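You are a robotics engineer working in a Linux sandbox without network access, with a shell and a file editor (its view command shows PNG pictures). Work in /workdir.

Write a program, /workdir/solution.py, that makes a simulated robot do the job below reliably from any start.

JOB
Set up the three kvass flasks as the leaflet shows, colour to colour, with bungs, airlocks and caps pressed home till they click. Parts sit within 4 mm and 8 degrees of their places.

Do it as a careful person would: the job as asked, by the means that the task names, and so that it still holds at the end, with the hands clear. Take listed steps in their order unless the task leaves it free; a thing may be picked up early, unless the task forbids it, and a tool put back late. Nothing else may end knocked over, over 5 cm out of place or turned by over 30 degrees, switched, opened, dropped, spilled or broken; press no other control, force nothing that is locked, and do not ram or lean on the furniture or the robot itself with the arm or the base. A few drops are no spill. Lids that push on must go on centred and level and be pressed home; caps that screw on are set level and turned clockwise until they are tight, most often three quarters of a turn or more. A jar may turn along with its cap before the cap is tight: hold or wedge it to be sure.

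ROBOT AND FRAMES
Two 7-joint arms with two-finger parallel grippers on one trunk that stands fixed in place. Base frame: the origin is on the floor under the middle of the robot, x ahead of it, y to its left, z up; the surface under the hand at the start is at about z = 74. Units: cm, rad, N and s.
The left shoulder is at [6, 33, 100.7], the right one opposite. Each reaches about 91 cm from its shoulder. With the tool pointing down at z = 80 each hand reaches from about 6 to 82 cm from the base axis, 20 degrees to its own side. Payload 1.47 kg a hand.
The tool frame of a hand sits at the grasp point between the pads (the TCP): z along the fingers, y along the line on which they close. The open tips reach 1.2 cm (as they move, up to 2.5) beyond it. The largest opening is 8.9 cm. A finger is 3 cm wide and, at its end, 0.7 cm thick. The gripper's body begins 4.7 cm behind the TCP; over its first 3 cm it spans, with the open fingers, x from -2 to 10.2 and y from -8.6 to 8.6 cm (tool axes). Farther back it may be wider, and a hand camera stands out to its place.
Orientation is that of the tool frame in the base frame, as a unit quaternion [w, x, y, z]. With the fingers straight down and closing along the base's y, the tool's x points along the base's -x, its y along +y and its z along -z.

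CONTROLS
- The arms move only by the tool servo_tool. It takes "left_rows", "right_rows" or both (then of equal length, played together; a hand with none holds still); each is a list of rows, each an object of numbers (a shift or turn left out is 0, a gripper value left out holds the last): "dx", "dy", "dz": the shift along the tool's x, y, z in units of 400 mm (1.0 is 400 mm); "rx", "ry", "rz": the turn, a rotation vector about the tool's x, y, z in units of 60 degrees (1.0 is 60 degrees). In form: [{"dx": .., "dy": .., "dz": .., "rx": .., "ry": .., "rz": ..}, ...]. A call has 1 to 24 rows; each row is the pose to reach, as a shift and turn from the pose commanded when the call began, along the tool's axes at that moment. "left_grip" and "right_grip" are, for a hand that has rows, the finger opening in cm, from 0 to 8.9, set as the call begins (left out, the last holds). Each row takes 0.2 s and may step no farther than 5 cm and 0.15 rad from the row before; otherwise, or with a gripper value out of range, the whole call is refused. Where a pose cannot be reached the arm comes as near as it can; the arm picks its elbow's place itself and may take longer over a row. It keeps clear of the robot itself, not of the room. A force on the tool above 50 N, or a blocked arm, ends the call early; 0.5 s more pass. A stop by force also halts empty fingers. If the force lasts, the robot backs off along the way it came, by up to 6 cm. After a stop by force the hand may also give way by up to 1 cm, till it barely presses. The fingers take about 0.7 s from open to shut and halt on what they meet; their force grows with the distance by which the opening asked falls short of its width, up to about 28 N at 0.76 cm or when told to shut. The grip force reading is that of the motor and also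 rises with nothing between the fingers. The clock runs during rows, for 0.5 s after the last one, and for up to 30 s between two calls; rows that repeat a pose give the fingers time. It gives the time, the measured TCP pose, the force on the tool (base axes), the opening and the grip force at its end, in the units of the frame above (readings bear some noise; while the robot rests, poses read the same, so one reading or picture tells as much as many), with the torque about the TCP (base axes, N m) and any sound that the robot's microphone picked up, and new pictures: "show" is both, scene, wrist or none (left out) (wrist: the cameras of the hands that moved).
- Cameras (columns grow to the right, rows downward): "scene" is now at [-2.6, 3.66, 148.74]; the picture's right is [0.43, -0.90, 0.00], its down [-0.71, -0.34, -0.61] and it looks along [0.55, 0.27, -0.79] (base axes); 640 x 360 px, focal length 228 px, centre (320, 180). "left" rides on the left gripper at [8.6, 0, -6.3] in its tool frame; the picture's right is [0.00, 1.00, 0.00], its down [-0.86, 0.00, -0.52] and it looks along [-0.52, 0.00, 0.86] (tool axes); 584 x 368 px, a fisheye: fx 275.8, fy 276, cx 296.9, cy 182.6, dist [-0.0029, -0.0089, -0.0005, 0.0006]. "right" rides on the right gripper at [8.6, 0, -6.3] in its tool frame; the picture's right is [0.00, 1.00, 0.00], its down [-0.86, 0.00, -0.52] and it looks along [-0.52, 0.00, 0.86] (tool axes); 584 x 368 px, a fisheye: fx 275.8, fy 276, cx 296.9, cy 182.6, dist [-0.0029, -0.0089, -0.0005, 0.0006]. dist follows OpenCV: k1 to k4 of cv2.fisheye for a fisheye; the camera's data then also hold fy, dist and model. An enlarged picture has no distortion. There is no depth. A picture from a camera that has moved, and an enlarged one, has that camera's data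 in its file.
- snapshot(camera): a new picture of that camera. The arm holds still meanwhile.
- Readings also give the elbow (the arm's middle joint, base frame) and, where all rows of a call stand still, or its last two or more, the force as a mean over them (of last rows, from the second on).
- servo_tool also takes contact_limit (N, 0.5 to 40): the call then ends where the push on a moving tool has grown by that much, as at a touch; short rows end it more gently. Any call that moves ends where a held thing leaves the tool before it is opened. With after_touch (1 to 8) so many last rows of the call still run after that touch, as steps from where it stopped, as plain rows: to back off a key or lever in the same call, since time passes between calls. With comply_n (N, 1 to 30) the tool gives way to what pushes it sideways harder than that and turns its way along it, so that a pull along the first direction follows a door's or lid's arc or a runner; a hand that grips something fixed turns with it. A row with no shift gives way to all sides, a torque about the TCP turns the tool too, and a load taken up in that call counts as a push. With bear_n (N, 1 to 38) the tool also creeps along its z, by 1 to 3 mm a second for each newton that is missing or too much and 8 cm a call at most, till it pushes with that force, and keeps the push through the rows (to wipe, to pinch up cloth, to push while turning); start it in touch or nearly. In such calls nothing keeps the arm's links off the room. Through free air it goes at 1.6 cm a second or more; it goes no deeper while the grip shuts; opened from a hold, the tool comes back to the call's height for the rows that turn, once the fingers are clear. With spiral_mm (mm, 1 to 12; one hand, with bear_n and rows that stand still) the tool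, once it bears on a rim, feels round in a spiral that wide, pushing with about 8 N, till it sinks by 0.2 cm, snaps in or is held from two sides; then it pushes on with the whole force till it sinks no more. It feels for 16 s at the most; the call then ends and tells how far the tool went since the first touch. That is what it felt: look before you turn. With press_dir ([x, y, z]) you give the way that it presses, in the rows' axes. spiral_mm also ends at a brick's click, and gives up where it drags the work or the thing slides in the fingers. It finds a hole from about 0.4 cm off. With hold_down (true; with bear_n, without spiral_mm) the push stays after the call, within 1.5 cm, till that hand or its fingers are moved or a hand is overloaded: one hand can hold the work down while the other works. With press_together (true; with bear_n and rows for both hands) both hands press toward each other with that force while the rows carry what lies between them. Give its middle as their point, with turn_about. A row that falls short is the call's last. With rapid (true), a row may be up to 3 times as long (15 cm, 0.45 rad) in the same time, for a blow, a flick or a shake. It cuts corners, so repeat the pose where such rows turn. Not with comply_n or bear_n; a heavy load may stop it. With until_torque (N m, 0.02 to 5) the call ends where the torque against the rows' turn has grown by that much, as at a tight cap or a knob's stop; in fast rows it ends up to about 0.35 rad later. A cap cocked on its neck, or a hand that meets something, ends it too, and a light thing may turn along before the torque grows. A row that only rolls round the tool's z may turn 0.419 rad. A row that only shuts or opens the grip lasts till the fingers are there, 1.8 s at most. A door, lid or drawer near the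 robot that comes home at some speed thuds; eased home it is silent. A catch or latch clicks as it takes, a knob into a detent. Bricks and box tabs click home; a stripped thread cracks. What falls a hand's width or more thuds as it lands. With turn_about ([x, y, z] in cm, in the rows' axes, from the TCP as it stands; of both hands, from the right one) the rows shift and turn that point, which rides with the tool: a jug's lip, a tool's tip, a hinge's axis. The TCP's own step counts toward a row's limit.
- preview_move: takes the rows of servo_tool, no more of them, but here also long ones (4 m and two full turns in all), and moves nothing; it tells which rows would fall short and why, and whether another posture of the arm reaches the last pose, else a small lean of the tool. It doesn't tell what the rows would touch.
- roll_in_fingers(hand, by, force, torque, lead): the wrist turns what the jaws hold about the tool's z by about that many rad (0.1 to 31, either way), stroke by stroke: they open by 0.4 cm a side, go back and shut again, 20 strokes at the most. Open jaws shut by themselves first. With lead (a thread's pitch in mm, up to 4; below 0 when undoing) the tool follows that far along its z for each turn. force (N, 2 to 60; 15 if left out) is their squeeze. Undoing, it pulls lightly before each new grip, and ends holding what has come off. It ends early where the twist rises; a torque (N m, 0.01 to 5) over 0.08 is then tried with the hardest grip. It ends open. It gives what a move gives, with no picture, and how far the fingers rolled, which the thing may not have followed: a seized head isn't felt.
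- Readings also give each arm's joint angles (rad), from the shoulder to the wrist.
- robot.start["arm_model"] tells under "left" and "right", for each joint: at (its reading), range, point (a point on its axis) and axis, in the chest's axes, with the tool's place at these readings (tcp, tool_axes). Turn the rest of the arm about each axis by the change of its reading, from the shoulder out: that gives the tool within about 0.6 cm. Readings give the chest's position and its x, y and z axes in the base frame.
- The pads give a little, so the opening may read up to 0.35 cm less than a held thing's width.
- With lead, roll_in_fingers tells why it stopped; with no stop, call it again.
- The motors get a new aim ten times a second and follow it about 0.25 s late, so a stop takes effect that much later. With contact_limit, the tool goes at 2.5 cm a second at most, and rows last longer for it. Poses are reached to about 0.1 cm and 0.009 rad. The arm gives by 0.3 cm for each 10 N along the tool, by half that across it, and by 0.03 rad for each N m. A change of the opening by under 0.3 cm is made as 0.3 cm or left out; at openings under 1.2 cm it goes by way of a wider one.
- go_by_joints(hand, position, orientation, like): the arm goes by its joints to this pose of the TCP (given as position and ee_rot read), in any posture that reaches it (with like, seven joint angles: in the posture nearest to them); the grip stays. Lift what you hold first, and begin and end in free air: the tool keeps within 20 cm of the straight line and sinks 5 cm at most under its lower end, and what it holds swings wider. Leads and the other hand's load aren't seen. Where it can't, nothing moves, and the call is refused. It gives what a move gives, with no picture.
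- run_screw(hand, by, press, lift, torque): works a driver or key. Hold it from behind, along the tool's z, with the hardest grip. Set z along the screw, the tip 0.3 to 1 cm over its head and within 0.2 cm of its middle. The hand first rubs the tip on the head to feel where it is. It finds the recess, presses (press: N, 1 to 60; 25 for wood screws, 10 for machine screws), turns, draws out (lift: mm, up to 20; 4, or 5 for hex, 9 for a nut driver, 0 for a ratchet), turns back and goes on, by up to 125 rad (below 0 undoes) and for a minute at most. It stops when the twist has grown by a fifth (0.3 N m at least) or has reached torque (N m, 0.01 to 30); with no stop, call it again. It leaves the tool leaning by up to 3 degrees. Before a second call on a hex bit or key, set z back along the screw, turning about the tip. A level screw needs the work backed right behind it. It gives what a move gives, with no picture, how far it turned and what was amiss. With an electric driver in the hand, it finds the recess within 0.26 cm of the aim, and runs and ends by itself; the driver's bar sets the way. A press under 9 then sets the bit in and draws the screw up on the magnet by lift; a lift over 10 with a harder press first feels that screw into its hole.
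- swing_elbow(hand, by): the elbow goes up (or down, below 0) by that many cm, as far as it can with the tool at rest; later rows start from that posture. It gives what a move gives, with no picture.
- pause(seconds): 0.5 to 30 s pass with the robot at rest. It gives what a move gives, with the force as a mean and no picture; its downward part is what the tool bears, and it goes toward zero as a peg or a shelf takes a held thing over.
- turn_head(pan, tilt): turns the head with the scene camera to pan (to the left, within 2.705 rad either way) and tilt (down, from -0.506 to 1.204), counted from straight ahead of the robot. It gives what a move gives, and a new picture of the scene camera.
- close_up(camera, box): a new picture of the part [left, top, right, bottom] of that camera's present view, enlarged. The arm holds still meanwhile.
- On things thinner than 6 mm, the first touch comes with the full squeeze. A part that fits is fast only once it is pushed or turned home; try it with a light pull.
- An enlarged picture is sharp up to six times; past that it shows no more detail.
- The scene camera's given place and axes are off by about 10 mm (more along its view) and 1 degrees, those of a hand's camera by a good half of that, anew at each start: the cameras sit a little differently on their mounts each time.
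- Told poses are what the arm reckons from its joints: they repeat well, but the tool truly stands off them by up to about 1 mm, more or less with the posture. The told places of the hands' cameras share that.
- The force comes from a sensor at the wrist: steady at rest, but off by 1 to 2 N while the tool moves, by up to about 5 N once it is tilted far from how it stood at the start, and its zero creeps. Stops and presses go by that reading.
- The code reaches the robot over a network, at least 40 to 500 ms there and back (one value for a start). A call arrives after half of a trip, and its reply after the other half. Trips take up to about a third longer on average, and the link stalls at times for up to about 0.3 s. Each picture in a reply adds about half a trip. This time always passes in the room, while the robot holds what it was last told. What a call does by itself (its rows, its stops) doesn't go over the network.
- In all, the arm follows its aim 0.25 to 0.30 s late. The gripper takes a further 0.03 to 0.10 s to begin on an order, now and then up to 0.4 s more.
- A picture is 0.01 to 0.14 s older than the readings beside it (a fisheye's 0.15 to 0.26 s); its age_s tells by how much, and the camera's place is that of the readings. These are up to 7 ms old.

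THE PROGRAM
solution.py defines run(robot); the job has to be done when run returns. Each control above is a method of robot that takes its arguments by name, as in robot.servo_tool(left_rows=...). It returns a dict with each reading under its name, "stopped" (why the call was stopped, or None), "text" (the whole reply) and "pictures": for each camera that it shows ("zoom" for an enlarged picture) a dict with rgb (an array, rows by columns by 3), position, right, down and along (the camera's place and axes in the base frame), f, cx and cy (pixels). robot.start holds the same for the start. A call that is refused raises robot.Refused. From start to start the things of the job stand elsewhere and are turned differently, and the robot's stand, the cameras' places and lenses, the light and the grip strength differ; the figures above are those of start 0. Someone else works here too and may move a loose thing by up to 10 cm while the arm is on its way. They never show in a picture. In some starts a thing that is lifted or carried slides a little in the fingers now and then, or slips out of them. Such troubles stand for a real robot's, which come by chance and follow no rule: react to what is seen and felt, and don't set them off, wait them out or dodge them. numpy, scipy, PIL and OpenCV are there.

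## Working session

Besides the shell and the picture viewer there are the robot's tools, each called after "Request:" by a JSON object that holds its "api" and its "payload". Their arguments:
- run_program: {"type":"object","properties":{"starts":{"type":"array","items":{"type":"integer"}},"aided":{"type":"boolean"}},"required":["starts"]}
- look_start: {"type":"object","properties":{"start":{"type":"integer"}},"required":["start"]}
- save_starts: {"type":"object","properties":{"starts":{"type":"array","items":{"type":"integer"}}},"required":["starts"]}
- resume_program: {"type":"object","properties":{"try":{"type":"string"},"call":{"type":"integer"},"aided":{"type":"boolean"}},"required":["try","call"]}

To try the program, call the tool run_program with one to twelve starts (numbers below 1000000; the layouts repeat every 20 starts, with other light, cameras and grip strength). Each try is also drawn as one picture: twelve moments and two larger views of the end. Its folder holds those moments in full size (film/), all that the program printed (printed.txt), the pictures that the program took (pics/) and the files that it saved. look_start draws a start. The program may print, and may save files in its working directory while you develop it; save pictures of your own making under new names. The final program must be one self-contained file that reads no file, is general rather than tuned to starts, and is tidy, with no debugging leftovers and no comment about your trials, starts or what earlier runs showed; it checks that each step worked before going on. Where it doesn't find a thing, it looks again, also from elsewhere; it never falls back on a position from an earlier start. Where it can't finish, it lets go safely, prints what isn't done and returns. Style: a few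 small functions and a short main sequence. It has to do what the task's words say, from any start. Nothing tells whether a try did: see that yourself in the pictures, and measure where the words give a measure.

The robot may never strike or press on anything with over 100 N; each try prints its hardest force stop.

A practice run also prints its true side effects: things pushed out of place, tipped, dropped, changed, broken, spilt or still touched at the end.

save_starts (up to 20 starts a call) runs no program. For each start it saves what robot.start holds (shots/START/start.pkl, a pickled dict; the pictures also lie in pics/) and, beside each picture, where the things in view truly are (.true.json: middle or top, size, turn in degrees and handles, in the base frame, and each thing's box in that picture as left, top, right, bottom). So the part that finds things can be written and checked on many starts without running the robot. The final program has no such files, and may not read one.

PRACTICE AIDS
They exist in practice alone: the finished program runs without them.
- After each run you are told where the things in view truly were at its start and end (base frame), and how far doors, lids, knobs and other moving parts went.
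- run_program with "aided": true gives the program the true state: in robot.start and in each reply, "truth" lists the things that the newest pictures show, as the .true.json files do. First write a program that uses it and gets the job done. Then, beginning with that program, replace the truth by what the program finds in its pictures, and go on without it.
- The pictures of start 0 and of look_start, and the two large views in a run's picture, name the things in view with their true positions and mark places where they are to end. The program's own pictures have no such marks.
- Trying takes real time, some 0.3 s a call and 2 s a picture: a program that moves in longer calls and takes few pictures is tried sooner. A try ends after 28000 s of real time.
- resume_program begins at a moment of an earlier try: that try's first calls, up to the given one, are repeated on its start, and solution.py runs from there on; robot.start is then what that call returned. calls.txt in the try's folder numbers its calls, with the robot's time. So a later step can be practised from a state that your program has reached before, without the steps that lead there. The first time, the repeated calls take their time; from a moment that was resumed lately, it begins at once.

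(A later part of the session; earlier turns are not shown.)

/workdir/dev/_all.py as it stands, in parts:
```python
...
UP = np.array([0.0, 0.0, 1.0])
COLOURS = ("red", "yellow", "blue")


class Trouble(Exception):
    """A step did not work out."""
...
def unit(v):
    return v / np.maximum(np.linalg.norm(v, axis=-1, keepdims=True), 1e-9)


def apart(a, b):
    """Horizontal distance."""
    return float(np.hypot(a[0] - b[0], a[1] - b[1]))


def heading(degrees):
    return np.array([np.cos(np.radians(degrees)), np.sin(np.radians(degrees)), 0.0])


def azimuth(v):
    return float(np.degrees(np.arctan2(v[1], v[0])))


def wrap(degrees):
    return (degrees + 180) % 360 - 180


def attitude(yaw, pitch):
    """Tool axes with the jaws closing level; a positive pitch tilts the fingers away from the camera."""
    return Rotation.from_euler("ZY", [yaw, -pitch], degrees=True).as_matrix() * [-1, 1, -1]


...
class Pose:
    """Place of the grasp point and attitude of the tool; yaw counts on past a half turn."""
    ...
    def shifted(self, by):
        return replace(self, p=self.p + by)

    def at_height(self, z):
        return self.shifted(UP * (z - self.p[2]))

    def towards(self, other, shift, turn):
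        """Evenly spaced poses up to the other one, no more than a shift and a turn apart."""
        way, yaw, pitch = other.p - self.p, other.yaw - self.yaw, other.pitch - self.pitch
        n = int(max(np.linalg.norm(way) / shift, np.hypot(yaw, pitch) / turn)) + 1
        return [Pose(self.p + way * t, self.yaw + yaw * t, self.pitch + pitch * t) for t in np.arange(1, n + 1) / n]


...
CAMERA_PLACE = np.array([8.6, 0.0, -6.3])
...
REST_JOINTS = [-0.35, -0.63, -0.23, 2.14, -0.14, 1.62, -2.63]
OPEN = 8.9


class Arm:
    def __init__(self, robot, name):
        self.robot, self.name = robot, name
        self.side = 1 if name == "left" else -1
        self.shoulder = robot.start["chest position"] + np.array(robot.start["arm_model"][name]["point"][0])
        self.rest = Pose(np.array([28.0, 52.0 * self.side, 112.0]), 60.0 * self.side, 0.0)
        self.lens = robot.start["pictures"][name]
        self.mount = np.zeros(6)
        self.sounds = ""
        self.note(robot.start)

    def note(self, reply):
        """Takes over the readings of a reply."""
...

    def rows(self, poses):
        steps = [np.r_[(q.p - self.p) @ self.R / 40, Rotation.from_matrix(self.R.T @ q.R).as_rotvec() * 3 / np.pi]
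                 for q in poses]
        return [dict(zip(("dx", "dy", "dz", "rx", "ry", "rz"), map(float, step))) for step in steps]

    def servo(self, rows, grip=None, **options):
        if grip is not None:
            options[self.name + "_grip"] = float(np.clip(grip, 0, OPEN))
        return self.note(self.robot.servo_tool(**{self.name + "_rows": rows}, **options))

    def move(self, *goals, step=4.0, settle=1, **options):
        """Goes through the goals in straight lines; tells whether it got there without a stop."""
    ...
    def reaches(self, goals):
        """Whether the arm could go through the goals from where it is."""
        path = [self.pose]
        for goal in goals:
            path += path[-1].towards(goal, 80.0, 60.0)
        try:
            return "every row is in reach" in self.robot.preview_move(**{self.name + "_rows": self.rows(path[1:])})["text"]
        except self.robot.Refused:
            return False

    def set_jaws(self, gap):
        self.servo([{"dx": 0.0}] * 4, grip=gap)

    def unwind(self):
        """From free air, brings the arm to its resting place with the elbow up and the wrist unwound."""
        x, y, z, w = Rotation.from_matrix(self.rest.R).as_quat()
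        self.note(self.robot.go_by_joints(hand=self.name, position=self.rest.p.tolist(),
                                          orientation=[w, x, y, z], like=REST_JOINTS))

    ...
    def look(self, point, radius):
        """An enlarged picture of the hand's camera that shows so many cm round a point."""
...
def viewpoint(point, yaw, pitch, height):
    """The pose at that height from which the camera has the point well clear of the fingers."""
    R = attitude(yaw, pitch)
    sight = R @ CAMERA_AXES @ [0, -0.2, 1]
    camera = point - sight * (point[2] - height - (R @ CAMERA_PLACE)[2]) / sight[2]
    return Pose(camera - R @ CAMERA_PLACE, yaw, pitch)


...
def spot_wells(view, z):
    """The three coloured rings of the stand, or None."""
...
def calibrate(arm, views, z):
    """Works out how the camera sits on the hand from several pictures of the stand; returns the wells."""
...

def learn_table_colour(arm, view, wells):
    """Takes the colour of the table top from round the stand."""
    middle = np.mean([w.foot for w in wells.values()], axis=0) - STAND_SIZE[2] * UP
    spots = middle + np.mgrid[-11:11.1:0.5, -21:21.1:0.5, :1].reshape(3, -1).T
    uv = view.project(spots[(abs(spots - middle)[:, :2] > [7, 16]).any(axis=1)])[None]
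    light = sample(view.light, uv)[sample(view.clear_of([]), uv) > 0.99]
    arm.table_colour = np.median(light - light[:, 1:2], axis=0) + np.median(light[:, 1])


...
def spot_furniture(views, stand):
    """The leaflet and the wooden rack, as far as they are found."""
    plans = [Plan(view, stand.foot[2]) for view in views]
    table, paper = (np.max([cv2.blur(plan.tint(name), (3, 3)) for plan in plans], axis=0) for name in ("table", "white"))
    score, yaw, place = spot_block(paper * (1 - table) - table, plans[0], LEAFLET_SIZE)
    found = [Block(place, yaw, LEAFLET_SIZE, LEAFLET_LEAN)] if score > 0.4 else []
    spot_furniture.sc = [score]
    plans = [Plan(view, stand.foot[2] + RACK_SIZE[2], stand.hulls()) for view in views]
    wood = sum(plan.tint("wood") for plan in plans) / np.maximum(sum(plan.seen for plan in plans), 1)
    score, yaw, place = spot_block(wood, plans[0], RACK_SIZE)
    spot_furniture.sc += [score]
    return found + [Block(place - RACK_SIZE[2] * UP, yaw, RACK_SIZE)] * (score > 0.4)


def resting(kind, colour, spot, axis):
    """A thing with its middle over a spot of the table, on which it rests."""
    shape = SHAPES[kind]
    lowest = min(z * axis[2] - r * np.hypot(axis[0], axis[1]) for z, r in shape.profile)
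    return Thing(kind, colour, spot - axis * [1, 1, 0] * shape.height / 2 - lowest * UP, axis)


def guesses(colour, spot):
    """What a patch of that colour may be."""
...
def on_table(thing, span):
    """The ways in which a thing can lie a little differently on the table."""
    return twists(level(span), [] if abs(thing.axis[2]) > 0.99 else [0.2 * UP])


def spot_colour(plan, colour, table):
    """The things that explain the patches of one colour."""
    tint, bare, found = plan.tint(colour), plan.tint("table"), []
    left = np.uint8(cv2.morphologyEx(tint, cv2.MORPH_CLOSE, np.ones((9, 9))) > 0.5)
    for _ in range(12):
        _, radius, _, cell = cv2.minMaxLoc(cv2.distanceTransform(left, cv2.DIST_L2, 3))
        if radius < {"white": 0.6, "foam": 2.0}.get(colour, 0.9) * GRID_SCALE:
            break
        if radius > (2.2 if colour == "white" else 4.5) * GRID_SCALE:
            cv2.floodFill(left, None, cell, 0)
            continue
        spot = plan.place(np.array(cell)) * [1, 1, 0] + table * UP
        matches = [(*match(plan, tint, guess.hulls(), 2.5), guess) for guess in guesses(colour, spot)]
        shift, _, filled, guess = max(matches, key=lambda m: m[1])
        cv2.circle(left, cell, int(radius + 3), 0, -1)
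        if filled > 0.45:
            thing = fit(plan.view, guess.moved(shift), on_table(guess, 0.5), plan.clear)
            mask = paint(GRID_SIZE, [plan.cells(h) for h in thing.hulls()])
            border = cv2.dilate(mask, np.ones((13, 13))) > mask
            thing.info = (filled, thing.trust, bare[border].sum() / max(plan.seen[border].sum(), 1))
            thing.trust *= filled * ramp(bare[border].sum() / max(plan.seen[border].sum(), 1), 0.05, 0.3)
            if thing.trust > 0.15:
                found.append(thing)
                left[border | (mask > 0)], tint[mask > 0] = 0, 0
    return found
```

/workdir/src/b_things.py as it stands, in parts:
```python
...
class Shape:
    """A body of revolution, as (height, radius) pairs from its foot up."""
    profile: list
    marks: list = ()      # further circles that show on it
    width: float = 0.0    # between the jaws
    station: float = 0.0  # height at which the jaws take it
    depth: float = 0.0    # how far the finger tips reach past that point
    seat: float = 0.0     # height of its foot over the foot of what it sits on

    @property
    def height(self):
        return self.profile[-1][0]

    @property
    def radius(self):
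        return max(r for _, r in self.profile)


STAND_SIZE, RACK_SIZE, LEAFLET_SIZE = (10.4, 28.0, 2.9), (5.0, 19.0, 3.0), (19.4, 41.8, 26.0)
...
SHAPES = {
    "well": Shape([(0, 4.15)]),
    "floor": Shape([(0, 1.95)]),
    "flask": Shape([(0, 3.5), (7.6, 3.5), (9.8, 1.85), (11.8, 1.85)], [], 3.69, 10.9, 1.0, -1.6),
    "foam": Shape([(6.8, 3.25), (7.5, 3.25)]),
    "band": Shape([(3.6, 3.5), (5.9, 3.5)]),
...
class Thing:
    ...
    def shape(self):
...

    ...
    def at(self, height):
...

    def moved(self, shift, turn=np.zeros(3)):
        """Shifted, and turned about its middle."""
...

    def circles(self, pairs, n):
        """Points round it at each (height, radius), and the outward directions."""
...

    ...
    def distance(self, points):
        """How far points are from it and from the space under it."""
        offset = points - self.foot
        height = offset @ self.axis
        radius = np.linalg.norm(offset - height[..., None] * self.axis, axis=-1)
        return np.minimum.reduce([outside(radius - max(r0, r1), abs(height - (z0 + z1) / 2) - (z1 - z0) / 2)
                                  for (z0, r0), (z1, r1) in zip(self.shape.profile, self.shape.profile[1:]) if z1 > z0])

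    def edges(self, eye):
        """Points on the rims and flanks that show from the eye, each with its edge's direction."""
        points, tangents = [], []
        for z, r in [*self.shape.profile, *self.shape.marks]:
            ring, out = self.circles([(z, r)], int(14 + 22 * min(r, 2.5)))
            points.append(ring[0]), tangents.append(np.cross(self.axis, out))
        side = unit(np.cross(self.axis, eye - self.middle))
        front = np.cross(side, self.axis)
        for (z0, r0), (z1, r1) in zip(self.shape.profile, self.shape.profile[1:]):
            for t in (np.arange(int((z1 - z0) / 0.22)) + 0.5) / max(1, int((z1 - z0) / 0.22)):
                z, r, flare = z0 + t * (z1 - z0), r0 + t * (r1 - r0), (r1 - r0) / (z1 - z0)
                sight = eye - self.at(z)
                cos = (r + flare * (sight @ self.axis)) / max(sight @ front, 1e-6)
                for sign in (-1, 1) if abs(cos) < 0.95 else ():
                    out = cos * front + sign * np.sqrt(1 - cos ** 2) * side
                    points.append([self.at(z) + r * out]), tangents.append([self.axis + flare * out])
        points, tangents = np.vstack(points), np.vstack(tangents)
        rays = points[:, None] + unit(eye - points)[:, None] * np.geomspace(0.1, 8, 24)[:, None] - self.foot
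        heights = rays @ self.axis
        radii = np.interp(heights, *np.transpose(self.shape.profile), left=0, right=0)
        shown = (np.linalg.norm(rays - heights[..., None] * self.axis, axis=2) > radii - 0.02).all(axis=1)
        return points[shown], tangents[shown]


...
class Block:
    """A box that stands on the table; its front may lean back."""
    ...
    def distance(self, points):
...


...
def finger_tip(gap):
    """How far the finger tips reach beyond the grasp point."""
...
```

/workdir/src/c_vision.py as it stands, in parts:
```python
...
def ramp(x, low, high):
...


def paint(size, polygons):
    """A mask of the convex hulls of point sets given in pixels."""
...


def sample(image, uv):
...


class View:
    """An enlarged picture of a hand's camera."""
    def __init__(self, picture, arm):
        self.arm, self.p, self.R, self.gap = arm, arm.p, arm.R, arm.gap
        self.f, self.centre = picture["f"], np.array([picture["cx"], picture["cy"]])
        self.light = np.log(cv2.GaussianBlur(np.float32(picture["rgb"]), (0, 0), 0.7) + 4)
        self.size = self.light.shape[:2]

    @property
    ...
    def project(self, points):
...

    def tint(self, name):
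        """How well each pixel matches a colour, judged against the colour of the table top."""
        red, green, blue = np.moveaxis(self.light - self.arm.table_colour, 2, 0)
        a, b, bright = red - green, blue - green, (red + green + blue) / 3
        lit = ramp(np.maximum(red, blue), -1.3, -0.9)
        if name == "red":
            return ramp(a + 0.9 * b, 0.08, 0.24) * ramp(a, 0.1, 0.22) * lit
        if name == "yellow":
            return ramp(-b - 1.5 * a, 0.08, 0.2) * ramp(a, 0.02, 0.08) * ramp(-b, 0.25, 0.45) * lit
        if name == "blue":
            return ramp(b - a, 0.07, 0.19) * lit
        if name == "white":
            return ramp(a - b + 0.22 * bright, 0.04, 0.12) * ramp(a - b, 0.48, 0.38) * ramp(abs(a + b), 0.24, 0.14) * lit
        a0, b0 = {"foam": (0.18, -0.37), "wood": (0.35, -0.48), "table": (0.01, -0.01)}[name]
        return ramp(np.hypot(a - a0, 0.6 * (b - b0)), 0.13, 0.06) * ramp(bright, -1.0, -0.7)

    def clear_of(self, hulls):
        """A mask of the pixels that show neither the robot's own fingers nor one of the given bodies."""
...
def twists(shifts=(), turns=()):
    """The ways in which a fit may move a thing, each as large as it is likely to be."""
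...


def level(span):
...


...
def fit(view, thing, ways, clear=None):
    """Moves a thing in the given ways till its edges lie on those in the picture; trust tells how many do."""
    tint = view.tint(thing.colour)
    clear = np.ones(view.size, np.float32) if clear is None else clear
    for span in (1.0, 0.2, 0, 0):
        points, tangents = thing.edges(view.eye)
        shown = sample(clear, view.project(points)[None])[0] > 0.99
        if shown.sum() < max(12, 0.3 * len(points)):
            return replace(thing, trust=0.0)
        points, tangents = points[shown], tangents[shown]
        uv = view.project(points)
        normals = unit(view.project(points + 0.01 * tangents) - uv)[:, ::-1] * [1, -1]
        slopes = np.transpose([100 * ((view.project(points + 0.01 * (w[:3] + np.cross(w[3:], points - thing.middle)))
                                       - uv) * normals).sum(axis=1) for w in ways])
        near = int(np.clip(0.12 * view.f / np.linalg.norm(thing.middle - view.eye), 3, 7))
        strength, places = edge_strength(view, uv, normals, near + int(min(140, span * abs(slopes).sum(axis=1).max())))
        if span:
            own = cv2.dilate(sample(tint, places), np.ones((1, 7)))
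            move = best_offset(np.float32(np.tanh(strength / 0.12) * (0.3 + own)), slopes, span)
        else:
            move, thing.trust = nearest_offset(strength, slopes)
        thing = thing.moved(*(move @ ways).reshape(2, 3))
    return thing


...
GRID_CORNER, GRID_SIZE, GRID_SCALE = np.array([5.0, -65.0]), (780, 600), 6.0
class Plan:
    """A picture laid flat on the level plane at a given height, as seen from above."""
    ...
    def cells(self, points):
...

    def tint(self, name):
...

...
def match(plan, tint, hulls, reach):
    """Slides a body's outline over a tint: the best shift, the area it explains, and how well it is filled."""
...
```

```bash
cd /workdir && python3 - <<'E'
s=open('src/b_things.py').read()
s=s.replace('''    seat: float = 0.0     # height of its foot over the foot of what it sits on
''','''    seat: float = 0.0     # height of its foot over the foot of what it sits on
    opaque: list = None   # the profile of what shows through its glass
''')
s=s.replace('''    "flask": Shape([(0, 3.5), (7.6, 3.5), (9.8, 1.85), (11.8, 1.85)], [], 3.69, 10.9, 1.0, -1.6),
''','''    "flask": Shape([(0, 3.5), (7.6, 3.5), (8.7, 2.8), (9.7, 1.85), (11.8, 1.85)], [(11.8, 1.85)], 3.7, 10.9, 1.0, -1.6,
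                   [(3.6, 3.5), (5.9, 3.5), (5.9, 3.25), (6.8, 3.25), (7.5, 3.25)]),
''')
s=s.replace('''        points, tangents = [], []
        for z, r in [*self.shape.profile, *self.shape.marks]:''','''        points, tangents, profile = [], [], self.shape.opaque or self.shape.profile
        for z, r in [*profile, *self.shape.marks]:''')
s=s.replace('''in zip(self.shape.profile, self.shape.profile[1:]):
            for t in''','''in zip(profile, profile[1:]):
            for t in''').replace('*np.transpose(self.shape.profile), left','*np.transpose(profile), left')
s=s.replace('''"""How far points are from it and from the space under it."""''','''"""How far points are from it."""''')
s=s.replace('''    @property
    def top(self):''','''    @property
    def upright(self):
        return self.axis[2] > 0.99

    @property
    def top(self):''')
open('src/b_things.py','w').write(s)

s=open('src/c_vision.py').read()
s=s.replace('''    tint = view.tint(thing.colour)
''','''    tint = np.maximum(view.tint(thing.colour), view.tint("foam") * (thing.kind == "flask"))
''')
s=s.replace('''        self.size = self.light.shape[:2]
''','''        self.size, self.tints = self.light.shape[:2], {}
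''')
s=s.replace('''    def tint(self, name):
        """How well each pixel matches a colour, judged against the colour of the table top."""
''','''    def tint(self, name):
        """How well each pixel matches a colour, judged against the colour of the table top."""
''').replace("self.size, self.tints = self.light.shape[:2], {}","self.size = self.light.shape[:2]")
s=s.replace("self.light - self.arm.table_colour","self.light - np.float32(self.arm.table_colour)")
open('src/c_vision.py','w').write(s)

s=open('src/a_base.py').read()
s=s.replace('''        self.mount = np.zeros(6)
''','''        self.mount, self.table_colour = np.zeros(6), np.log([125.0, 130.0, 134.0])
''')
s=s.replace('''    def rows(self, poses):''','''    def stretch(self, pose):
        """How far the wrist is from the shoulder in a pose."""
        fingers = pose.R[:, 2]
        arm = pose.p - 24.7 * fingers - self.shoulder
        return float(np.hypot(arm @ fingers, np.linalg.norm(np.cross(arm, fingers)) - 7.6))

    def within_reach(self, pose):
        """The pose, drawn in towards the shoulder as far as is needed."""
        while self.stretch(pose) > REACH and apart(pose.p, self.shoulder) > 30:
            pose = pose.shifted(unit((self.shoulder - pose.p) * [1, 1, 0]) * (self.stretch(pose) - REACH + 0.05))
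        return pose

    def winding(self, pose):
        """How far the wrist is turned on from the stop at which the camera faces the shoulder."""
        return self.side * (pose.yaw - azimuth(pose.p - self.shoulder))

    def wound(self, pose):
        """The same pose with its yaw counted as this wrist gets there."""
        return replace(pose, yaw=pose.yaw - self.side * 360 * np.floor(self.winding(pose) / 360))

    def rows(self, poses):''')
s=s.replace("OPEN = 8.9\n","OPEN, REACH = 8.9, 63.0\n")
s=s.replace('''        return self.note(self.robot.servo_tool(**{self.name + "_rows": rows}, **options))
''','''        return self.note(self.robot.servo_tool(**{self.name + "_rows": rows}, **options))
''')
s=s.replace('''            path += path[-1].towards(goal, 80.0, 60.0)
        try:''','''            path += path[-1].towards(goal, 80.0, 45.0)
        try:''')
s=s.replace('''    def unwind(self):''','''    def bear_down(self, force, **options):
        self.servo([{"dx": 0.0}] * 4, bear_n=force, press_dir=(-UP @ self.R).tolist(), **options)

    def unwind(self):''')
open('src/a_base.py','w').write(s)

s=open('src/e_spot.py').read()
s=s.replace('[] if abs(thing.axis[2]) > 0.99 else [0.2 * UP]','[] if abs(thing.axis[2]) > 0.99 else [0.2 * UP]')
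a=s.index('        matches = [(*match(plan'); b=s.index('    return found\n',a)
s=s[:a]+'''        matches = sorted(((*match(plan, tint, guess.hulls(), 2.5), guess) for guess in guesses(colour, spot)), key=lambda m: m[1])
        rivals = {(guess.kind, round(guess.axis[2])): (guess.moved(shift), gain, filled) for shift, gain, filled, guess in matches
                  if filled > 0.45 and gain > 0.75 * matches[-1][1]}
        cv2.circle(left, cell, int(radius + 3), 0, -1)
        if not rivals:
            continue
        fits = [(fit(plan.view, guess, on_table(guess, 0.5), plan.clear), gain, filled) for guess, gain, filled in rivals.values()]
        thing, _, filled = max(fits, key=lambda f: f[0].trust * f[1] ** 2)
        mask = paint(GRID_SIZE, [plan.cells(h) for h in thing.hulls()])
        border = cv2.dilate(mask, np.ones((13, 13))) > mask
        thing.trust *= float(filled * ramp(bare[border].sum() / max(plan.seen[border].sum(), 1), 0.05, 0.3))
        if thing.trust > 0.2:
            found.append(thing)
            left[border | (mask > 0)], tint[mask > 0] = 0, 0
'''+s[b:]
s+='''

def spot_flasks(view, table, hulls):
    """Flasks are found by their foam; the band tells the colour, where it shows."""
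    flasks, clear = [], view.clear_of([])
    for foam in spot_colour(Plan(view, table + 7.2, hulls), "foam", table):
        band = replace(foam, kind="band")
        points, out = band.circles([(4.3, 3.5), (4.8, 3.5), (5.3, 3.5)], 48)
        points = points[:, (out * unit(view.eye - points[1])).sum(axis=1) > 0.12].reshape(1, -1, 3)
        shares = [sample(view.tint(c) * clear, view.project(points)).mean() if points.size > 40 else 0 for c in COLOURS]
        flasks.append(replace(foam, kind="flask", colour=COLOURS[np.argmax(shares)] if max(shares) > 0.4 else "foam"))
    return flasks
'''
open('src/e_spot.py','w').write(s)
E
cat > src/f_scene.py <<'E'


# ---------------------------------------------------------------- what is known of the table

class Scene:
    def __init__(self, wells):
        self.stacks = {colour: [well] for colour, well in wells.items()}
        self.table = wells["red"].foot[2] - STAND_SIZE[2]
        self.furniture, self.loose = [], []

    @property
    def stand(self):
        wells = [stack[0].foot for stack in self.stacks.values()]
        a, b = max(itertools.combinations(wells, 2), key=lambda pair: apart(*pair))
        return Block((a + b) / 2 - STAND_SIZE[2] * UP, azimuth(a - b) + 90, STAND_SIZE)

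    @property
    def placed(self):
        return [thing for stack in self.stacks.values() for thing in stack[1:]]

    def obstacles(self, *but):
        return [o for o in [self.stand, *self.furniture, *self.placed, *self.loose] if o not in but]

    def seat(self, kind, colour):
        """The part as it is to sit on the stack of that colour."""
        base = self.stacks[colour][min(STEPS.index(kind), STEPS.index("bell"))]
        return Thing(kind, "white" if kind == "bell" else colour, base.at(SHAPES[kind].seat), UP)

    def spot(self, view):
        """The loose things that a picture shows."""
        hulls = [h for o in [self.stand, *self.placed, *(f for f in self.furniture if f.lean)] for h in o.hulls()]
        flasks = spot_flasks(view, self.table, hulls)
        known = [t for t in self.loose if t.kind == "flask"]
        plan = Plan(view, self.table + 1.8, hulls + [h for flask in flasks + known for h in flask.hulls()])
        return flasks + [thing for colour in (*COLOURS, "white") for thing in spot_colour(plan, colour, self.table)]

    def wanted(self, kind, colour):
        """How many such things there should still be on the table."""
        return (3 if kind == "bell" else 1) - sum((t.kind, t.colour) == (kind, colour) for t in self.placed)

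    def learn(self, sightings):
        """Takes in sightings; of those that contradict one another the best supported ones hold."""
        def support(thing):
            return sum(t.trust for t in sightings if same(t, thing) and apart(t.middle, thing.middle) < 1) + thing.trust

        for thing in sightings:
            for known in self.loose:
                if thing.colour == "foam" and known.kind == "flask" and apart(known.foot, thing.foot) < 1.5:
                    thing.colour = known.colour
        kept = []
        for thing in sorted(sightings, key=lambda t: (t.colour == "foam", -support(t))) + self.loose:
            room = all(apart(t.middle, thing.middle) > 0.6 * (t.shape.radius + thing.shape.radius) for t in kept)
            spare = self.wanted(thing.kind, thing.colour) - sum(same(t, thing) for t in kept)
            if room and (spare > 0 or thing.colour == "foam"):
                kept.append(thing)
        self.loose = kept


def same(a, b):
    return (a.kind, a.colour) == (b.kind, b.colour)


# ---------------------------------------------------------------- keeping clear

def hand_spheres(gap):
    """The hand as balls (x, y, z, radius) in the tool frame."""
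    y, z = gap / 2, finger_tip(gap)
    finger = [(x, y + 0.35, z - back, 0.35) for x in (-1.15, -0.4, 0.4, 1.15) for back in (0.35, 1.0)]
    finger += [(x, y + 0.65, z - back, 0.65) for x in (-0.85, 0, 0.85) for back in (1.6, 2.5, 3.4)]
    finger += [(0, y + 0.9, z - 4.5, 1.4), (0, y + 2.3, z - 5.8, 1.5), (0, y + 3.5, z - 7.2, 1.7), (0, y + 3.3, z - 8.7, 1.7),
               (0, 3, -7, 2.7), (0, 2, -11, 3.8)]
    middle = [(0, 0, -7, 2.5), (-4, 0, -10, 2.6), (6, 0, -10.3, 1.9), (8.2, 0, -7, 2.3), (9.9, 0, -7.6, 2.4),
              (0, 0, -15, 5), (0, 0, -20, 5), (0, 0, -25, 5.5), (0, 0, -29, 6)]
    return np.vstack([finger, np.multiply(finger, [1, -1, 1, 1]), middle])


def carried_spheres(held):
    """A thing that is given in the tool frame, as balls."""
    heights, radii = np.transpose(held.shape.profile)
    return np.array([[*held.at(z), 0.2 + radii[abs(heights - z) < 4].max()] for z in np.linspace(0.5, heights[-1] - 1, 4)])


def clearance(arm, poses, spheres, obstacles, table):
    """For each pose, the least distance of the balls and the forearm from the obstacles and the table."""
    places, turns = np.array([q.p for q in poses]), np.array([q.R for q in poses])
    points = places[:, None] + np.einsum("nij,kj->nki", turns, spheres[:, :3])
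    wrists = places - 25 * turns[:, :, 2]
    forearm = wrists[:, None] + unit(arm.shoulder + 15 * UP - wrists)[:, None] * [[8], [16], [24]]
    points, radii = np.hstack([points, forearm]), np.r_[spheres[:, 3], 6, 6, 6]
    gaps = [points[..., 2] - table + 0.8, *(o.distance(points) for o in obstacles)]
    return (np.minimum.reduce(gaps) - radii).min(axis=1)


def blocked(eyes, point, obstacles):
    """For each eye, whether something stands in its line of sight to a point."""
    rays = point + (np.array(eyes) - point)[:, None] * np.linspace(0.1, 1, 16)[:, None]
    return np.minimum.reduce([o.distance(rays) for o in obstacles]).min(axis=1) < 0.7


def route(arm, scene, start, goal, held=None):
    """Poses that lead up, across and down again, just high enough to pass everything."""
    spheres = np.vstack([hand_spheres(arm.gap), carried_spheres(held)]) if held else hand_spheres(arm.gap)
    if apart(start.p, goal.p) < 2 and abs(start.yaw - goal.yaw) + abs(start.pitch - goal.pitch) < 10:
        return [goal]
    lowest, best = max(start.p[2], goal.p[2], 0 if held else scene.table + 17), None
    for z in np.arange(lowest, max(lowest + 1, scene.table + 42), 3):
        across = [arm.within_reach(q) for q in [start.at_height(z), *start.at_height(z).towards(goal.at_height(z), 4, 10)]]
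        room = clearance(arm, across, spheres, scene.obstacles(), scene.table).min()
        if best is None or room > best[0] + 0.3:
            best = room, across
        if room > 1.5:
            break
    return [best[1][0], *best[1][3:-1:3], best[1][-1], goal]


# ---------------------------------------------------------------- choosing how to take and set down a thing

HOVER = 10.0


def into_hand(thing, p, R):
    return replace(thing, foot=(thing.foot - p) @ R, axis=thing.axis @ R)


def out_of_hand(held, p, R):
    return replace(held, foot=p + R @ held.foot, axis=R @ held.axis)


def opening(thing):
    return thing.shape.width + (2.0 if thing.kind == "flask" else 1.2)


def grasp_pose(thing, yaw, pitch, table):
    """The jaws round a thing, as deep as the table lets them go."""
    if abs(thing.axis[2]) < 0.99:
        yaw += (azimuth(thing.axis) - yaw + 90) % 180 - 90
    point, tilt = thing.at(thing.shape.station), np.radians(abs(pitch))
    depth = min(thing.shape.depth, (point[2] - table - 0.35 - 1.3 * np.sin(tilt)) / np.cos(tilt))
    return Pose(point + attitude(yaw, pitch)[:, 2] * (depth - finger_tip(thing.shape.width)), yaw, pitch)


def carry_pose(held, goal, yaw):
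    """The pose that puts the held thing where the goal is."""
    pitch = np.degrees(np.arctan2(-held.axis[0], -held.axis[2]) - np.arctan2(goal.axis @ heading(yaw), goal.axis[2]))
    return Pose(goal.foot - attitude(yaw, pitch) @ held.foot, yaw, wrap(pitch))


def strain(arm, pose):
    """A price for stretching the arm or winding the wrist near its stops."""
    stretch, winding = max(arm.stretch(pose), arm.stretch(pose.shifted(HOVER * UP))), arm.winding(pose)
    return (1.5 * ramp(stretch, REACH - 5, REACH) + 99 * (stretch > REACH + 0.8) + 99 * (abs(pose.pitch) > 80)
            + 2 * ramp(abs(winding - 180), 150, 180) + 0.003 * abs(winding - 70) + 2 * ramp(stretch, 28, 18))


def prices(arm, scene, poses, thing, obstacles):
    """A price for each pose at which the jaws are to open or shut on a thing."""
    spheres = np.vstack([hand_spheres(opening(thing)), hand_spheres(thing.shape.width)])
    room = clearance(arm, poses, spheres, obstacles, scene.table)
    eyes = [q.p + q.R @ CAMERA_PLACE for q in poses]
    unseen = blocked(eyes, thing.middle, obstacles) * 1.0 + blocked(eyes + HOVER * UP, thing.middle, obstacles)
    return 6 * ramp(room, 1.0, 0) ** 2 + 40 * np.maximum(-room, 0) + 1.5 * unseen + [strain(arm, q) for q in poses]


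def set_downs(arm, scene, held, goal, but):
    """(price, pose) for the ways of bringing a held thing to its goal, best first."""
    yaws = np.arange(0, 360, 15) if goal.upright else azimuth(goal.axis) + np.array([0, 180])
    poses = [arm.wound(carry_pose(held, goal, yaw)) for yaw in yaws]
    under = [t for t in scene.placed if apart(t.foot, goal.foot) < 2]
    price = prices(arm, scene, poses, goal, scene.obstacles(*but, *under))
    if under:
        price += 20 * np.maximum(0.5 - clearance(arm, poses[:1], hand_spheres(3)[-9:], under, scene.table), 0)
    return sorted(zip(price, poses), key=lambda way: way[0])


def transfers(arms, scene, thing, goal):
    """(price, arm, grasp pose, set-down pose) for the ways of taking a thing to its goal, best first."""
    ways, level_axis = [], abs(thing.axis[2]) < 0.99
    yaws = azimuth(thing.axis) + np.array([0, 180]) if level_axis else np.arange(0, 360, 15)
    for arm, pitch in itertools.product(arms, (-55, -45, -30, -15, 0, 15, 25, 33)):
        poses = [arm.wound(grasp_pose(thing, yaw, pitch, scene.table)) for yaw in yaws]
        price = prices(arm, scene, poses, thing, scene.obstacles(thing))
        for i in np.argsort(price)[:3]:
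            if price[i] < 30:
                put_price, put = set_downs(arm, scene, into_hand(thing, poses[i].p, poses[i].R), goal, [thing])[0]
                slant = 45 if thing.kind == "airlock" and goal.upright else 0
                awkward = 0.04 * abs(put.pitch - slant) * goal.upright + 0.5 * (apart(arm.p, arm.rest.p) < 2)
                ways.append((price[i] + put_price + awkward, arm, poses[i], put))
    return sorted((way for way in ways if way[0] < 30), key=lambda way: way[0])


def free_spots(scene):
    """Places among the loose things that have the most room, best first."""
    middle = scene.stand.foot
    spots = middle + np.mgrid[-16:-7:2.0, -26:21:2.0, :1].reshape(3, -1).T
    room = np.minimum.reduce([o.distance(spots + UP) for o in scene.obstacles()])
    chosen = []
    for spot in spots[np.argsort(0.08 * abs(spots[:, 1]) - np.minimum(room, 8))]:
        if all(apart(spot, other) > 7 for other in chosen):
            chosen.append(spot)
    return chosen[:3]


def detours(arms, scene, thing, goal):
    """(price, arm, grasp pose, set-down pose, stopover) for laying a thing down so that it can then be taken to its goal."""
    axes = [heading(a) for a in range(-90, 91, 30)] * (not thing.upright) + [UP] * (thing.kind != "airlock")
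    ways = []
    for spot, axis in itertools.product(free_spots(scene), axes):
        stop = resting(thing.kind, thing.colour, spot, axis)
        there = transfers(arms, scene, thing, stop)
        onward = there and transfers(arms, scene, stop, goal)
        ways += [(price + onward[0][0] + 3, *way, stop) for price, *way in there[:2] if onward]
    return ways


def choose(arms, scene, things, goal):
    """The best way that the arm can really go: thing, arm, grasp pose, set-down pose and where the thing is put."""
    ways = [(*way, goal, thing) for thing in things for way in transfers(arms, scene, thing, goal)]
    for direct_only in (True, False):
        if not direct_only:
            ways += [(*way, thing) for thing in things[:2] for way in detours(arms, scene, thing, goal)]
        ways.sort(key=lambda way: way[0])
        for _ in range(12):
            if not ways or direct_only and ways[0][0] > 7:
                break
            _, arm, grasp, put, place, thing = ways.pop(0)
            high = [arm.within_reach(q.at_height(put.p[2] + HOVER)) for q in (grasp, put)]
            way = [*route(arm, scene, arm.pose, grasp.shifted(HOVER * UP)), grasp, high[0]]
            if arm.reaches([*way[:1], *way[1:-4][::3], *way[-4:], arm.within_reach(high[0].towards(high[1], 99, 999)[0]), put]):
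                return thing, arm, grasp, put, place
    raise Trouble("no way to take it there")
E
cat > src/g_act.py <<'E'


# ---------------------------------------------------------------- moving and looking

def travel(arm, scene, goal, held=None, **options):
    if not arm.move(*route(arm, scene, arm.pose, goal, held), **options):
        raise Trouble("the arm didn't get through")


def withdraw(arm, scene):
    """Straight up out of whatever the hand is in, then to the resting place."""
    if apart(arm.p, arm.rest.p) > 2:
        arm.move(*route(arm, scene, arm.pose, arm.rest))
        arm.move(arm.within_reach(arm.pose.at_height(arm.rest.p[2])))
        try:
            arm.unwind()
        except arm.robot.Refused:
            arm.move(arm.rest)


def take_turn(arm, arms, scene):
    for other in arms:
        if other is not arm:
            withdraw(other, scene)


def glance(arm, point, yaw, pitch, height, radius):
    """A picture from above everything that stands on the table."""
    goal = viewpoint(point, yaw * arm.side, pitch, height)
    arm.move(*[arm.within_reach(q) for q in arm.pose.towards(goal, 10, 20)])
    return arm.look(point, radius)


def overview(arm, middle, turn=0):
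    """Pictures of this arm's half of the table."""
    return [glance(arm, middle + [x, y * arm.side, 0], yaw + turn, pitch, middle[2] + 35, 33)
            for x, y, yaw, pitch in ((-8, 10, 40, -15), (-4, 27, 80, -20), (16, 27, 30, 0))]


def find_stand(arm):
    for x, y, yaw in ((50, 8, 30), (45, 0, 70), (60, 20, 50), (40, 25, 30), (50, -15, 30)):
        view = glance(arm, np.array([x, y, TABLE]), yaw, -12, TABLE + 37, 36)
        wells = spot_wells(view, TABLE + STAND_SIZE[2])
        if wells:
            return Scene(wells), view
    raise Trouble("the stand is nowhere to be seen")


def survey(arms):
    """Finds the stand, calibrates each hand's camera on it and maps the table."""
    for arm in arms:
        arm.move(arm.pose.at_height(arm.rest.p[2]), replace(arm.pose, p=arm.rest.p), grip=OPEN)
        arm.unwind()
    scene, first = find_stand(arms[0])
    middle, views, found = scene.stand.foot, [first], []
    for arm in arms:
        views += overview(arm, middle)
        for stances in (((140, -5), (90, -25), (25, 12)), ((60, 0), (120, -15), (30, -15))):
            views += [glance(arm, middle + 2 * UP, yaw, pitch, middle[2] + 31, 20) for yaw, pitch in stances]
            learn_table_colour(arm, views[-2], middle)
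            wells = calibrate(arm, [view for view in views if view.arm is arm], TABLE + STAND_SIZE[2])
            if wells:
                found.append(wells)
                break
        else:
            raise Trouble(f"the {arm.name} camera can't make out the stand")
        arm.move(*[arm.within_reach(q) for q in arm.pose.towards(arm.rest, 10, 20)])
    scene = Scene({c: replace(found[0][c], foot=(found[0][c].foot + found[1][c].foot) / 2) for c in COLOURS})
    scene.furniture = spot_furniture(views, scene.stand)
    scene.learn([flask for view in views for flask in spot_flasks(view, scene.table, scene.stand.hulls())])
    scene.learn([thing for view in views for thing in scene.spot(view)])
    return scene


def search(arms, scene, kind, colour):
    """The loose things of that sort; while there is none, the hands look over the table again from other sides."""
    for turn, arm in itertools.product((0, 45, 100), sorted(arms, key=lambda a: -apart(a.p, a.rest.p))):
        things = [t for t in scene.loose if (t.kind, t.colour) == (kind, colour)]
        if things:
            return things
        take_turn(arm, arms, scene)
        arm.move(arm.within_reach(arm.pose.at_height(scene.table + 35)), grip=OPEN)
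        scene.learn([thing for view in overview(arm, scene.stand.foot, turn) for thing in scene.spot(view)])
    raise Trouble("it is nowhere to be seen")


def unhidden(view, thing, others):
    """A mask of the picture without the fingers and the things that stand before the given one."""
    rim = thing.circles(thing.shape.profile, 8)[0].reshape(-1, 3)
    rays = rim[:, None] + (view.eye - rim)[:, None] * np.linspace(0.05, 1, 24)[:, None]
    return view.clear_of([h for o in others if o.distance(rays).min() < 0 for h in o.hulls()])


# ---------------------------------------------------------------- taking a thing

def pick(arm, scene, thing, grasp):
    """Takes a loose thing and lifts it; returns it as it lies in the tool frame."""
    travel(arm, scene, arm.within_reach(grasp.shifted(HOVER * UP)), grip=opening(thing))
    view = arm.look(thing.middle, 14)
    seen = fit(view, thing, on_table(thing, 0.6), unhidden(view, thing, scene.obstacles(thing)))
    scene.loose.remove(thing)
    scene.learn(scene.spot(view) + [seen] * (seen.trust > 0.45))
    thing = next((t for t in scene.loose if same(t, thing) and apart(t.middle, thing.middle) < 1.5
                  and t.axis @ thing.axis > 0.95), None)
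    if thing is None:
        raise Trouble("it isn't where it was")
    grasp = grasp_pose(thing, grasp.yaw, grasp.pitch, scene.table)
    if prices(arm, scene, [grasp], thing, scene.obstacles(thing))[0] > 30:
        raise Trouble("something is in the way")
    arm.move(grasp.shifted((HOVER - 3) * UP))
    if not arm.move(grasp, step=1.0, contact_limit=6):
        arm.move(arm.pose.shifted(4 * UP))
        raise Trouble("the fingers met something")
    view = arm.look(thing.middle, thing.shape.height / 2 + 2.5)
    seen = fit(view, thing, on_table(thing, 0.4))
    if seen.trust < 0.3 or share_of_colour(view, seen) < 0.5 or apart(seen.middle, thing.middle) > 0.5:
        raise Trouble("it is gone from between the fingers")
    if apart(seen.middle, thing.middle) > 0.12:
        arm.move(grasp_pose(seen, grasp.yaw, grasp.pitch, scene.table))
    arm.set_jaws(thing.shape.width + 0.3)
    arm.set_jaws(0)
    held = into_hand(seen, arm.p, arm.R)
    if abs(arm.gap - thing.shape.width + 0.1) > 0.55:
        arm.set_jaws(opening(thing))
        raise Trouble("the jaws didn't shut on it")
    scene.loose.remove(thing)
    arm.move(arm.pose.shifted(4 * UP))
    return replace(held, foot=held.foot * [1, 0, 1], axis=unit(held.axis * [1, 0, 1]))


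def share_of_colour(view, thing):
    """How much of a thing's outline is filled with its colour."""
    shown = replace(thing, kind="foam", colour="foam") if thing.kind == "flask" else thing
    mask = paint(view.size, [view.project(h) for h in shown.hulls()])
    return float((view.tint(shown.colour) * mask).sum() / max(mask.sum(), 1))


def check_hold(arm, held):
    if arm.gap < held.shape.width - 0.9:
        raise Trouble("it slipped out of the fingers")


def measure_held(arm, view, held):
    """How the thing lies in the fingers now."""
    check_hold(arm, held)
    x, y, z = view.R.T
    thing = out_of_hand(held, view.p, view.R)
    fits = [fit(view, thing, twists([span * x, 0.05 * y, span * z], [0.4 * span * y])) for span in (0.3, 1.2)]
    best = fits[1] if fits[1].trust > fits[0].trust + 0.1 else fits[0]
    return into_hand(best, view.p, view.R) if best.trust > 0.25 else held


# ---------------------------------------------------------------- putting a thing in its place

def measure_stack(view, scene, colour, base, carried):
    """Corrects the place of a stack by what a picture shows of one of its parts."""
    stack = scene.stacks[colour]
    others = [carried, *(o for o in scene.obstacles(*stack) if isinstance(o, Thing))]
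    seen = fit(view, base, twists(level(0.4)), unhidden(view, base, others))
    if seen.trust > 0.25:
        for thing in stack[1:] or stack:
            thing.foot = thing.foot + seen.foot - base.foot if thing is not base else thing.foot
        base.foot = seen.foot
    return seen.trust > 0.25


def press_home(arm):
    """Presses down harder and harder till it clicks, then eases off; tells whether it clicked."""
    start = arm.p[2]
    for force in (12, 20, 27, 33, 38):
        if "snap" in arm.sounds or start - arm.p[2] > 0.9:
            break
        arm.bear_down(force)
    arm.bear_down(1.5)
    return "snap" in arm.sounds


def let_go(arm, thing):
    arm.set_jaws(opening(thing))
    arm.move(arm.within_reach(arm.pose.shifted(7 * UP)))


def insert(arm, scene, held, colour, yaw):
    """Lines the held part up over its seat and lowers it in; returns how it then lies in the fingers."""
    stack = scene.stacks[colour]
    base = stack[min(STEPS.index(held.kind), STEPS.index("bell"))]
    entry = max(t.top[2] for t in stack) - scene.seat(held.kind, colour).foot[2]
    for attempt in range(4):
        over = carry_pose(held, scene.seat(held.kind, colour), yaw).shifted((entry + 5.5) * UP)
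        travel(arm, scene, arm.within_reach(over), held)
        check_hold(arm, held)
        carried = out_of_hand(held, arm.p, arm.R)
        view = arm.look((base.top + carried.middle) / 2, 9)
        held = measure_held(arm, view, held)
        if not measure_stack(view, scene, colour, base, out_of_hand(held, view.p, view.R)):
            continue
        arm.move(carry_pose(held, scene.seat(held.kind, colour), yaw).shifted((entry + 0.8) * UP))
        held = measure_held(arm, arm.look(out_of_hand(held, arm.p, arm.R).middle, held.shape.height / 2 + 2), held)
        seated = carry_pose(held, scene.seat(held.kind, colour), yaw)
        fingers = seated.p[2] + min(s[:3] @ seated.R[2] - s[3] for s in hand_spheres(held.shape.width))
        short = max(0, base.at(7.3)[2] - fingers) if held.kind == "bell" else -0.3
        arm.move(seated.shifted((entry + 0.5) * UP))
        arm.sounds = ""
        arm.move(seated.shifted(short * UP), step=0.3, contact_limit=4)
        check_hold(arm, held)
        if arm.p[2] - seated.p[2] > max(short, 0) + 0.5 and held.kind not in ("flask", "bell"):
            arm.bear_down(8, spiral_mm=3)
        if arm.p[2] - seated.p[2] < max(short, 0) + 0.5:
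            return held
        arm.move(arm.pose.shifted(2 * UP))
    raise Trouble("it won't go in")


def press_with_tips(arm, scene, thing):
    """Presses a part that is already set in with the shut finger tips."""
    tips = replace(thing, foot=np.array([0, 0, finger_tip(0) + thing.shape.height]), axis=-UP)
    poses = [arm.wound(Pose(thing.top - attitude(yaw, pitch)[:, 2] * finger_tip(0), yaw, pitch))
             for yaw in range(0, 360, 15) for pitch in (0, 10, 20)]
    room = clearance(arm, poses, hand_spheres(0), scene.obstacles(thing), scene.table)
    on_top = poses[np.argmin([strain(arm, q) + 0.1 * q.pitch for q in poses] + 9 * ramp(room, 0.6, 0))]
    travel(arm, scene, on_top.shifted(3 * UP))
    arm.set_jaws(0)
    arm.sounds = ""
    arm.move(on_top.shifted(-0.6 * UP), step=0.4, contact_limit=4)
    clicked = press_home(arm)
    arm.move(arm.pose.shifted(4 * UP))
    arm.set_jaws(opening(thing))
    return clicked


def put_in_place(arm, scene, held, colour, yaw):
    held = insert(arm, scene, held, colour, yaw)
    clicked = held.kind in ("flask", "bell") or press_home(arm)
    let_go(arm, held)
    thing = scene.seat(held.kind, colour)
    view = arm.look(thing.middle, thing.shape.height / 2 + 3)
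    seen = fit(view, thing, twists(level(0.3)), unhidden(view, thing, scene.loose))
    if seen.trust < 0.25 or share_of_colour(view, seen) < 0.4:
        raise Trouble("it isn't in its place")
    scene.stacks[colour].append(seen)
    if not (clicked or press_with_tips(arm, scene, seen) or press_with_tips(arm, scene, seen)):
        print(f"The {seen} was pressed as hard as the arm can, but no click was heard.")


def lay_down(arm, scene, held, goal, yaw):
    """Sets the held thing on the table."""
    travel(arm, scene, carry_pose(held, goal, yaw).shifted(5 * UP), held)
    held = measure_held(arm, arm.look(out_of_hand(held, arm.p, arm.R).middle, held.shape.height / 2 + 2), held)
    arm.move(carry_pose(held, goal, yaw).shifted(-0.1 * UP), step=0.4, contact_limit=4)
    let_go(arm, held)
    scene.loose.append(goal)


def free_hand(arm, scene, held):
    """After a mishap: lays down whatever the hand still holds."""
    if arm.gap > held.shape.width - 0.9 and arm.gap < held.shape.width + 0.4:
        axes = [heading(a) for a in range(0, 360, 30)] if held.kind == "airlock" else [UP]
        goals = [resting(held.kind, held.colour, spot, axis) for spot in free_spots(scene) for axis in axes]
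        (_, pose), goal = min(((set_downs(arm, scene, held, goal, [])[0], goal) for goal in goals), key=lambda w: w[0][0])
        lay_down(arm, scene, held, goal, pose.yaw)


def install(arms, scene, kind, colour):
    """Brings one part to its place, trying afresh after each mishap; returns what went wrong, or None."""
    trouble = "it was laid down too often"
    for _ in range(8):
        try:
            goal = scene.seat(kind, colour)
            thing, arm, grasp, put, place = choose(arms, scene, search(arms, scene, kind, goal.colour), goal)
            take_turn(arm, arms, scene)
            held = pick(arm, scene, thing, grasp)
            try:
                if place is goal:
                    return put_in_place(arm, scene, held, colour, put.yaw)
                lay_down(arm, scene, held, place, put.yaw)
            except Trouble:
                free_hand(arm, scene, held)
                raise
        except Trouble as mishap:
            trouble = str(mishap)
            print(f"{colour} {kind}: {trouble}")
    return trouble


def run(robot):
    arms = [Arm(robot, "left"), Arm(robot, "right")]
    try:
        scene = survey(arms)
    except Trouble as trouble:
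        print(f"Nothing is done: {trouble}.")
        return
    undone = {}
    for kind, colour in itertools.product(STEPS, COLOURS):
        if colour not in undone and (trouble := install(arms, scene, kind, colour)):
            undone[colour] = f"Not done: the {colour} flask, from its {kind} on ({trouble})."
    for arm in arms:
        withdraw(arm, scene)
    print("\n".join(undone.values()) or "All three flasks are set up.")
E
python3 - <<'E'
s=open('/workdir/src/a_base.py').read()
s=s.replace('COLOURS = ("red", "yellow", "blue")\n','COLOURS = ("red", "yellow", "blue")\nSTEPS = ("flask", "bung", "airlock", "bell", "cap")\nTABLE = 74.0\n')
open('/workdir/src/a_base.py','w').write(s)
s=open('/workdir/src/d_stand.py').read()
s=s.replace('def learn_table_colour(arm, view, wells):','def learn_table_colour(arm, view, middle):').replace('    middle = np.mean([w.foot for w in wells.values()], axis=0) - STAND_SIZE[2] * UP\n','')
open('/workdir/src/d_stand.py','w').write(s)
E
cat > dev/hook.py <<'E'


# ---- development trace
import pickle, traceback, time
_L=open('log.txt','w'); _REC=[]; _T={'now':[], 'clock':0, 'all':{}}
np.set_printoptions(precision=2,suppress=True,linewidth=200)
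def _log(*a): print('%6.1f'%_T['clock'],*a,file=_L,flush=True)
def _name(t):
    n=t['name']; return ('white','bell') if 'bell' in n else (n.split()[0],n.split()[-1])
def _true(th):
    c=[t for t in _T['now'] if _name(t)[1]==('flask' if th.kind=='foam' else th.kind) and (th.colour in(_name(t)[0],'foam'))]
    return min(c,key=lambda t:np.linalg.norm(t['centre']-th.middle)) if c else None
def _cmp(th):
    t=_true(th)
    return f"{th} {th.middle} tilt {np.degrees(np.arccos(np.clip(th.axis[2],-1,1))):.1f} tr {th.trust:.2f}"+(f" ERR {th.middle-t['centre']} truetilt {t['tilt']}" if t else '')
_View=View.__init__
def _vi(s,pic,arm):
    _View(s,pic,arm); s.n=len(_REC)
    _REC.append(dict(hand=arm.name,pic={**pic,'rgb':cv2.imencode('.webp',pic['rgb'][...,::-1],[cv2.IMWRITE_WEBP_QUALITY,101])[1]},p=arm.p,R=arm.R,gap=arm.gap,truth=_T['now'],clock=_T['clock'],mount=arm.mount,table_colour=arm.table_colour,fits=[],where=[f.name for f in traceback.extract_stack()][-5:-2]))
View.__init__=_vi
_fit=fit
def fit(view,thing,ways,clear=None):
    out=_fit(view,thing,ways,clear); who=traceback.extract_stack()[-2].name
    if who=='<listcomp>': who=traceback.extract_stack()[-3].name
    if who not in('spot_colour','spot_wells','calibrate'):
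        _log(f'   v{view.n} {who}:',_cmp(out),'moved',out.middle-thing.middle)
        _REC[view.n]['fits'].append((who,dict(thing.__dict__),dict(out.__dict__),ways))
    return out
def _wrap(name,fmt):
    f=globals()[name]
    def g(*a,**k):
        t0=time.process_time()
        try: r=f(*a,**k)
        except Trouble as e: _log(name,'TROUBLE',e); raise
        _log(name,fmt(r,*a),'(%.1fs)'%(time.process_time()-t0)); return r
    globals()[name]=g
_P=lambda q:f"{q.p} y{q.yaw:.0f} p{q.pitch:.0f}"
_wrap('choose',lambda r,*a:f"== {r[0]} {r[1].name} grasp {_P(r[2])} put {_P(r[3])} {'' if r[4] is a[3] else 'DETOUR'}")
_wrap('calibrate',lambda r,a,*_:f"{a.name} {a.mount*[1,1,1,100,100,100]} rms {calibrate.res[:-9].std():.2f} n {len(calibrate.res)} {r and r['yellow'].foot}")
def _sv(r,*a):
    _T['now']=list(_T['all'].values()); _T['furniture']=[dict(b.__dict__) for b in r.furniture]
    return f"{len(r.loose)} things, table {r.table:.2f} {[(b.foot,b.yaw) for b in r.furniture]} {np.array(spot_furniture.sc)}\n"+'\n'.join('       '+_cmp(t) for t in r.loose)
_wrap('survey',_sv)
for _n in('pick','insert','press_home','press_with_tips','lay_down','put_in_place','withdraw'): _wrap(_n,lambda r,*a:r if isinstance(r,bool) else '')
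_run=run
def run(robot):
    class R:
        Refused=robot.Refused; start=robot.start
        def __getattr__(s,n):
            def call(**k):
                try: r=getattr(robot,n)(**k)
                except robot.Refused as e: _log('REFUSED',n,e); raise
                _T['clock']=r.get('clock',_T['clock'])
                if n=='close_up' and 'truth' in r:
                    _T['now']=r['truth']
                    for t in r['truth']: _T['all'][t['name'],tuple(t['centre'])]=t
                ex=[l[:170] for l in r['text'].split('\n') if l and not l.startswith(('left_','right_','chest','head','clock','left joints','right joints'))]
                if n=='preview_move' and 'every row is in reach' not in r['text']: _log('  preview',ex[-2:])
                if n=='servo_tool':
                    h='left' if 'left_rows' in k else 'right'; o={a:b for a,b in k.items() if 'rows' not in a and a!='press_dir'}
                    if ex or r['stopped'] or 'bear_n' in o or 'contact_limit' in o or o.get(h+'_grip')==0:
                        _log('  ',h[0],o,np.array(r[h+'_position']),'F',r[h+'_force'],'gap',r[h+'_finger_gap'],'elbz',r[h+'_elbow'][2],ex)
                return r
            return call
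    try: _run(R())
    except Exception: _log(traceback.format_exc()); print(traceback.format_exc()[-600:])
    finally: pickle.dump(dict(rec=_REC,furniture=_T.get('furniture')),open('rec.pkl','wb'))
E
cat > dev/mk.sh <<'E'
#!/bin/bash
cd /workdir; cat src/*.py > dev/_all.py
if [ "$1" = final ]; then cp dev/_all.py solution.py; else cat dev/_all.py dev/hook.py > solution.py; fi
python3 -m py_compile solution.py && wc -l dev/_all.py
E
dev/mk.sh
```

```text
1205 dev/_all.py
```

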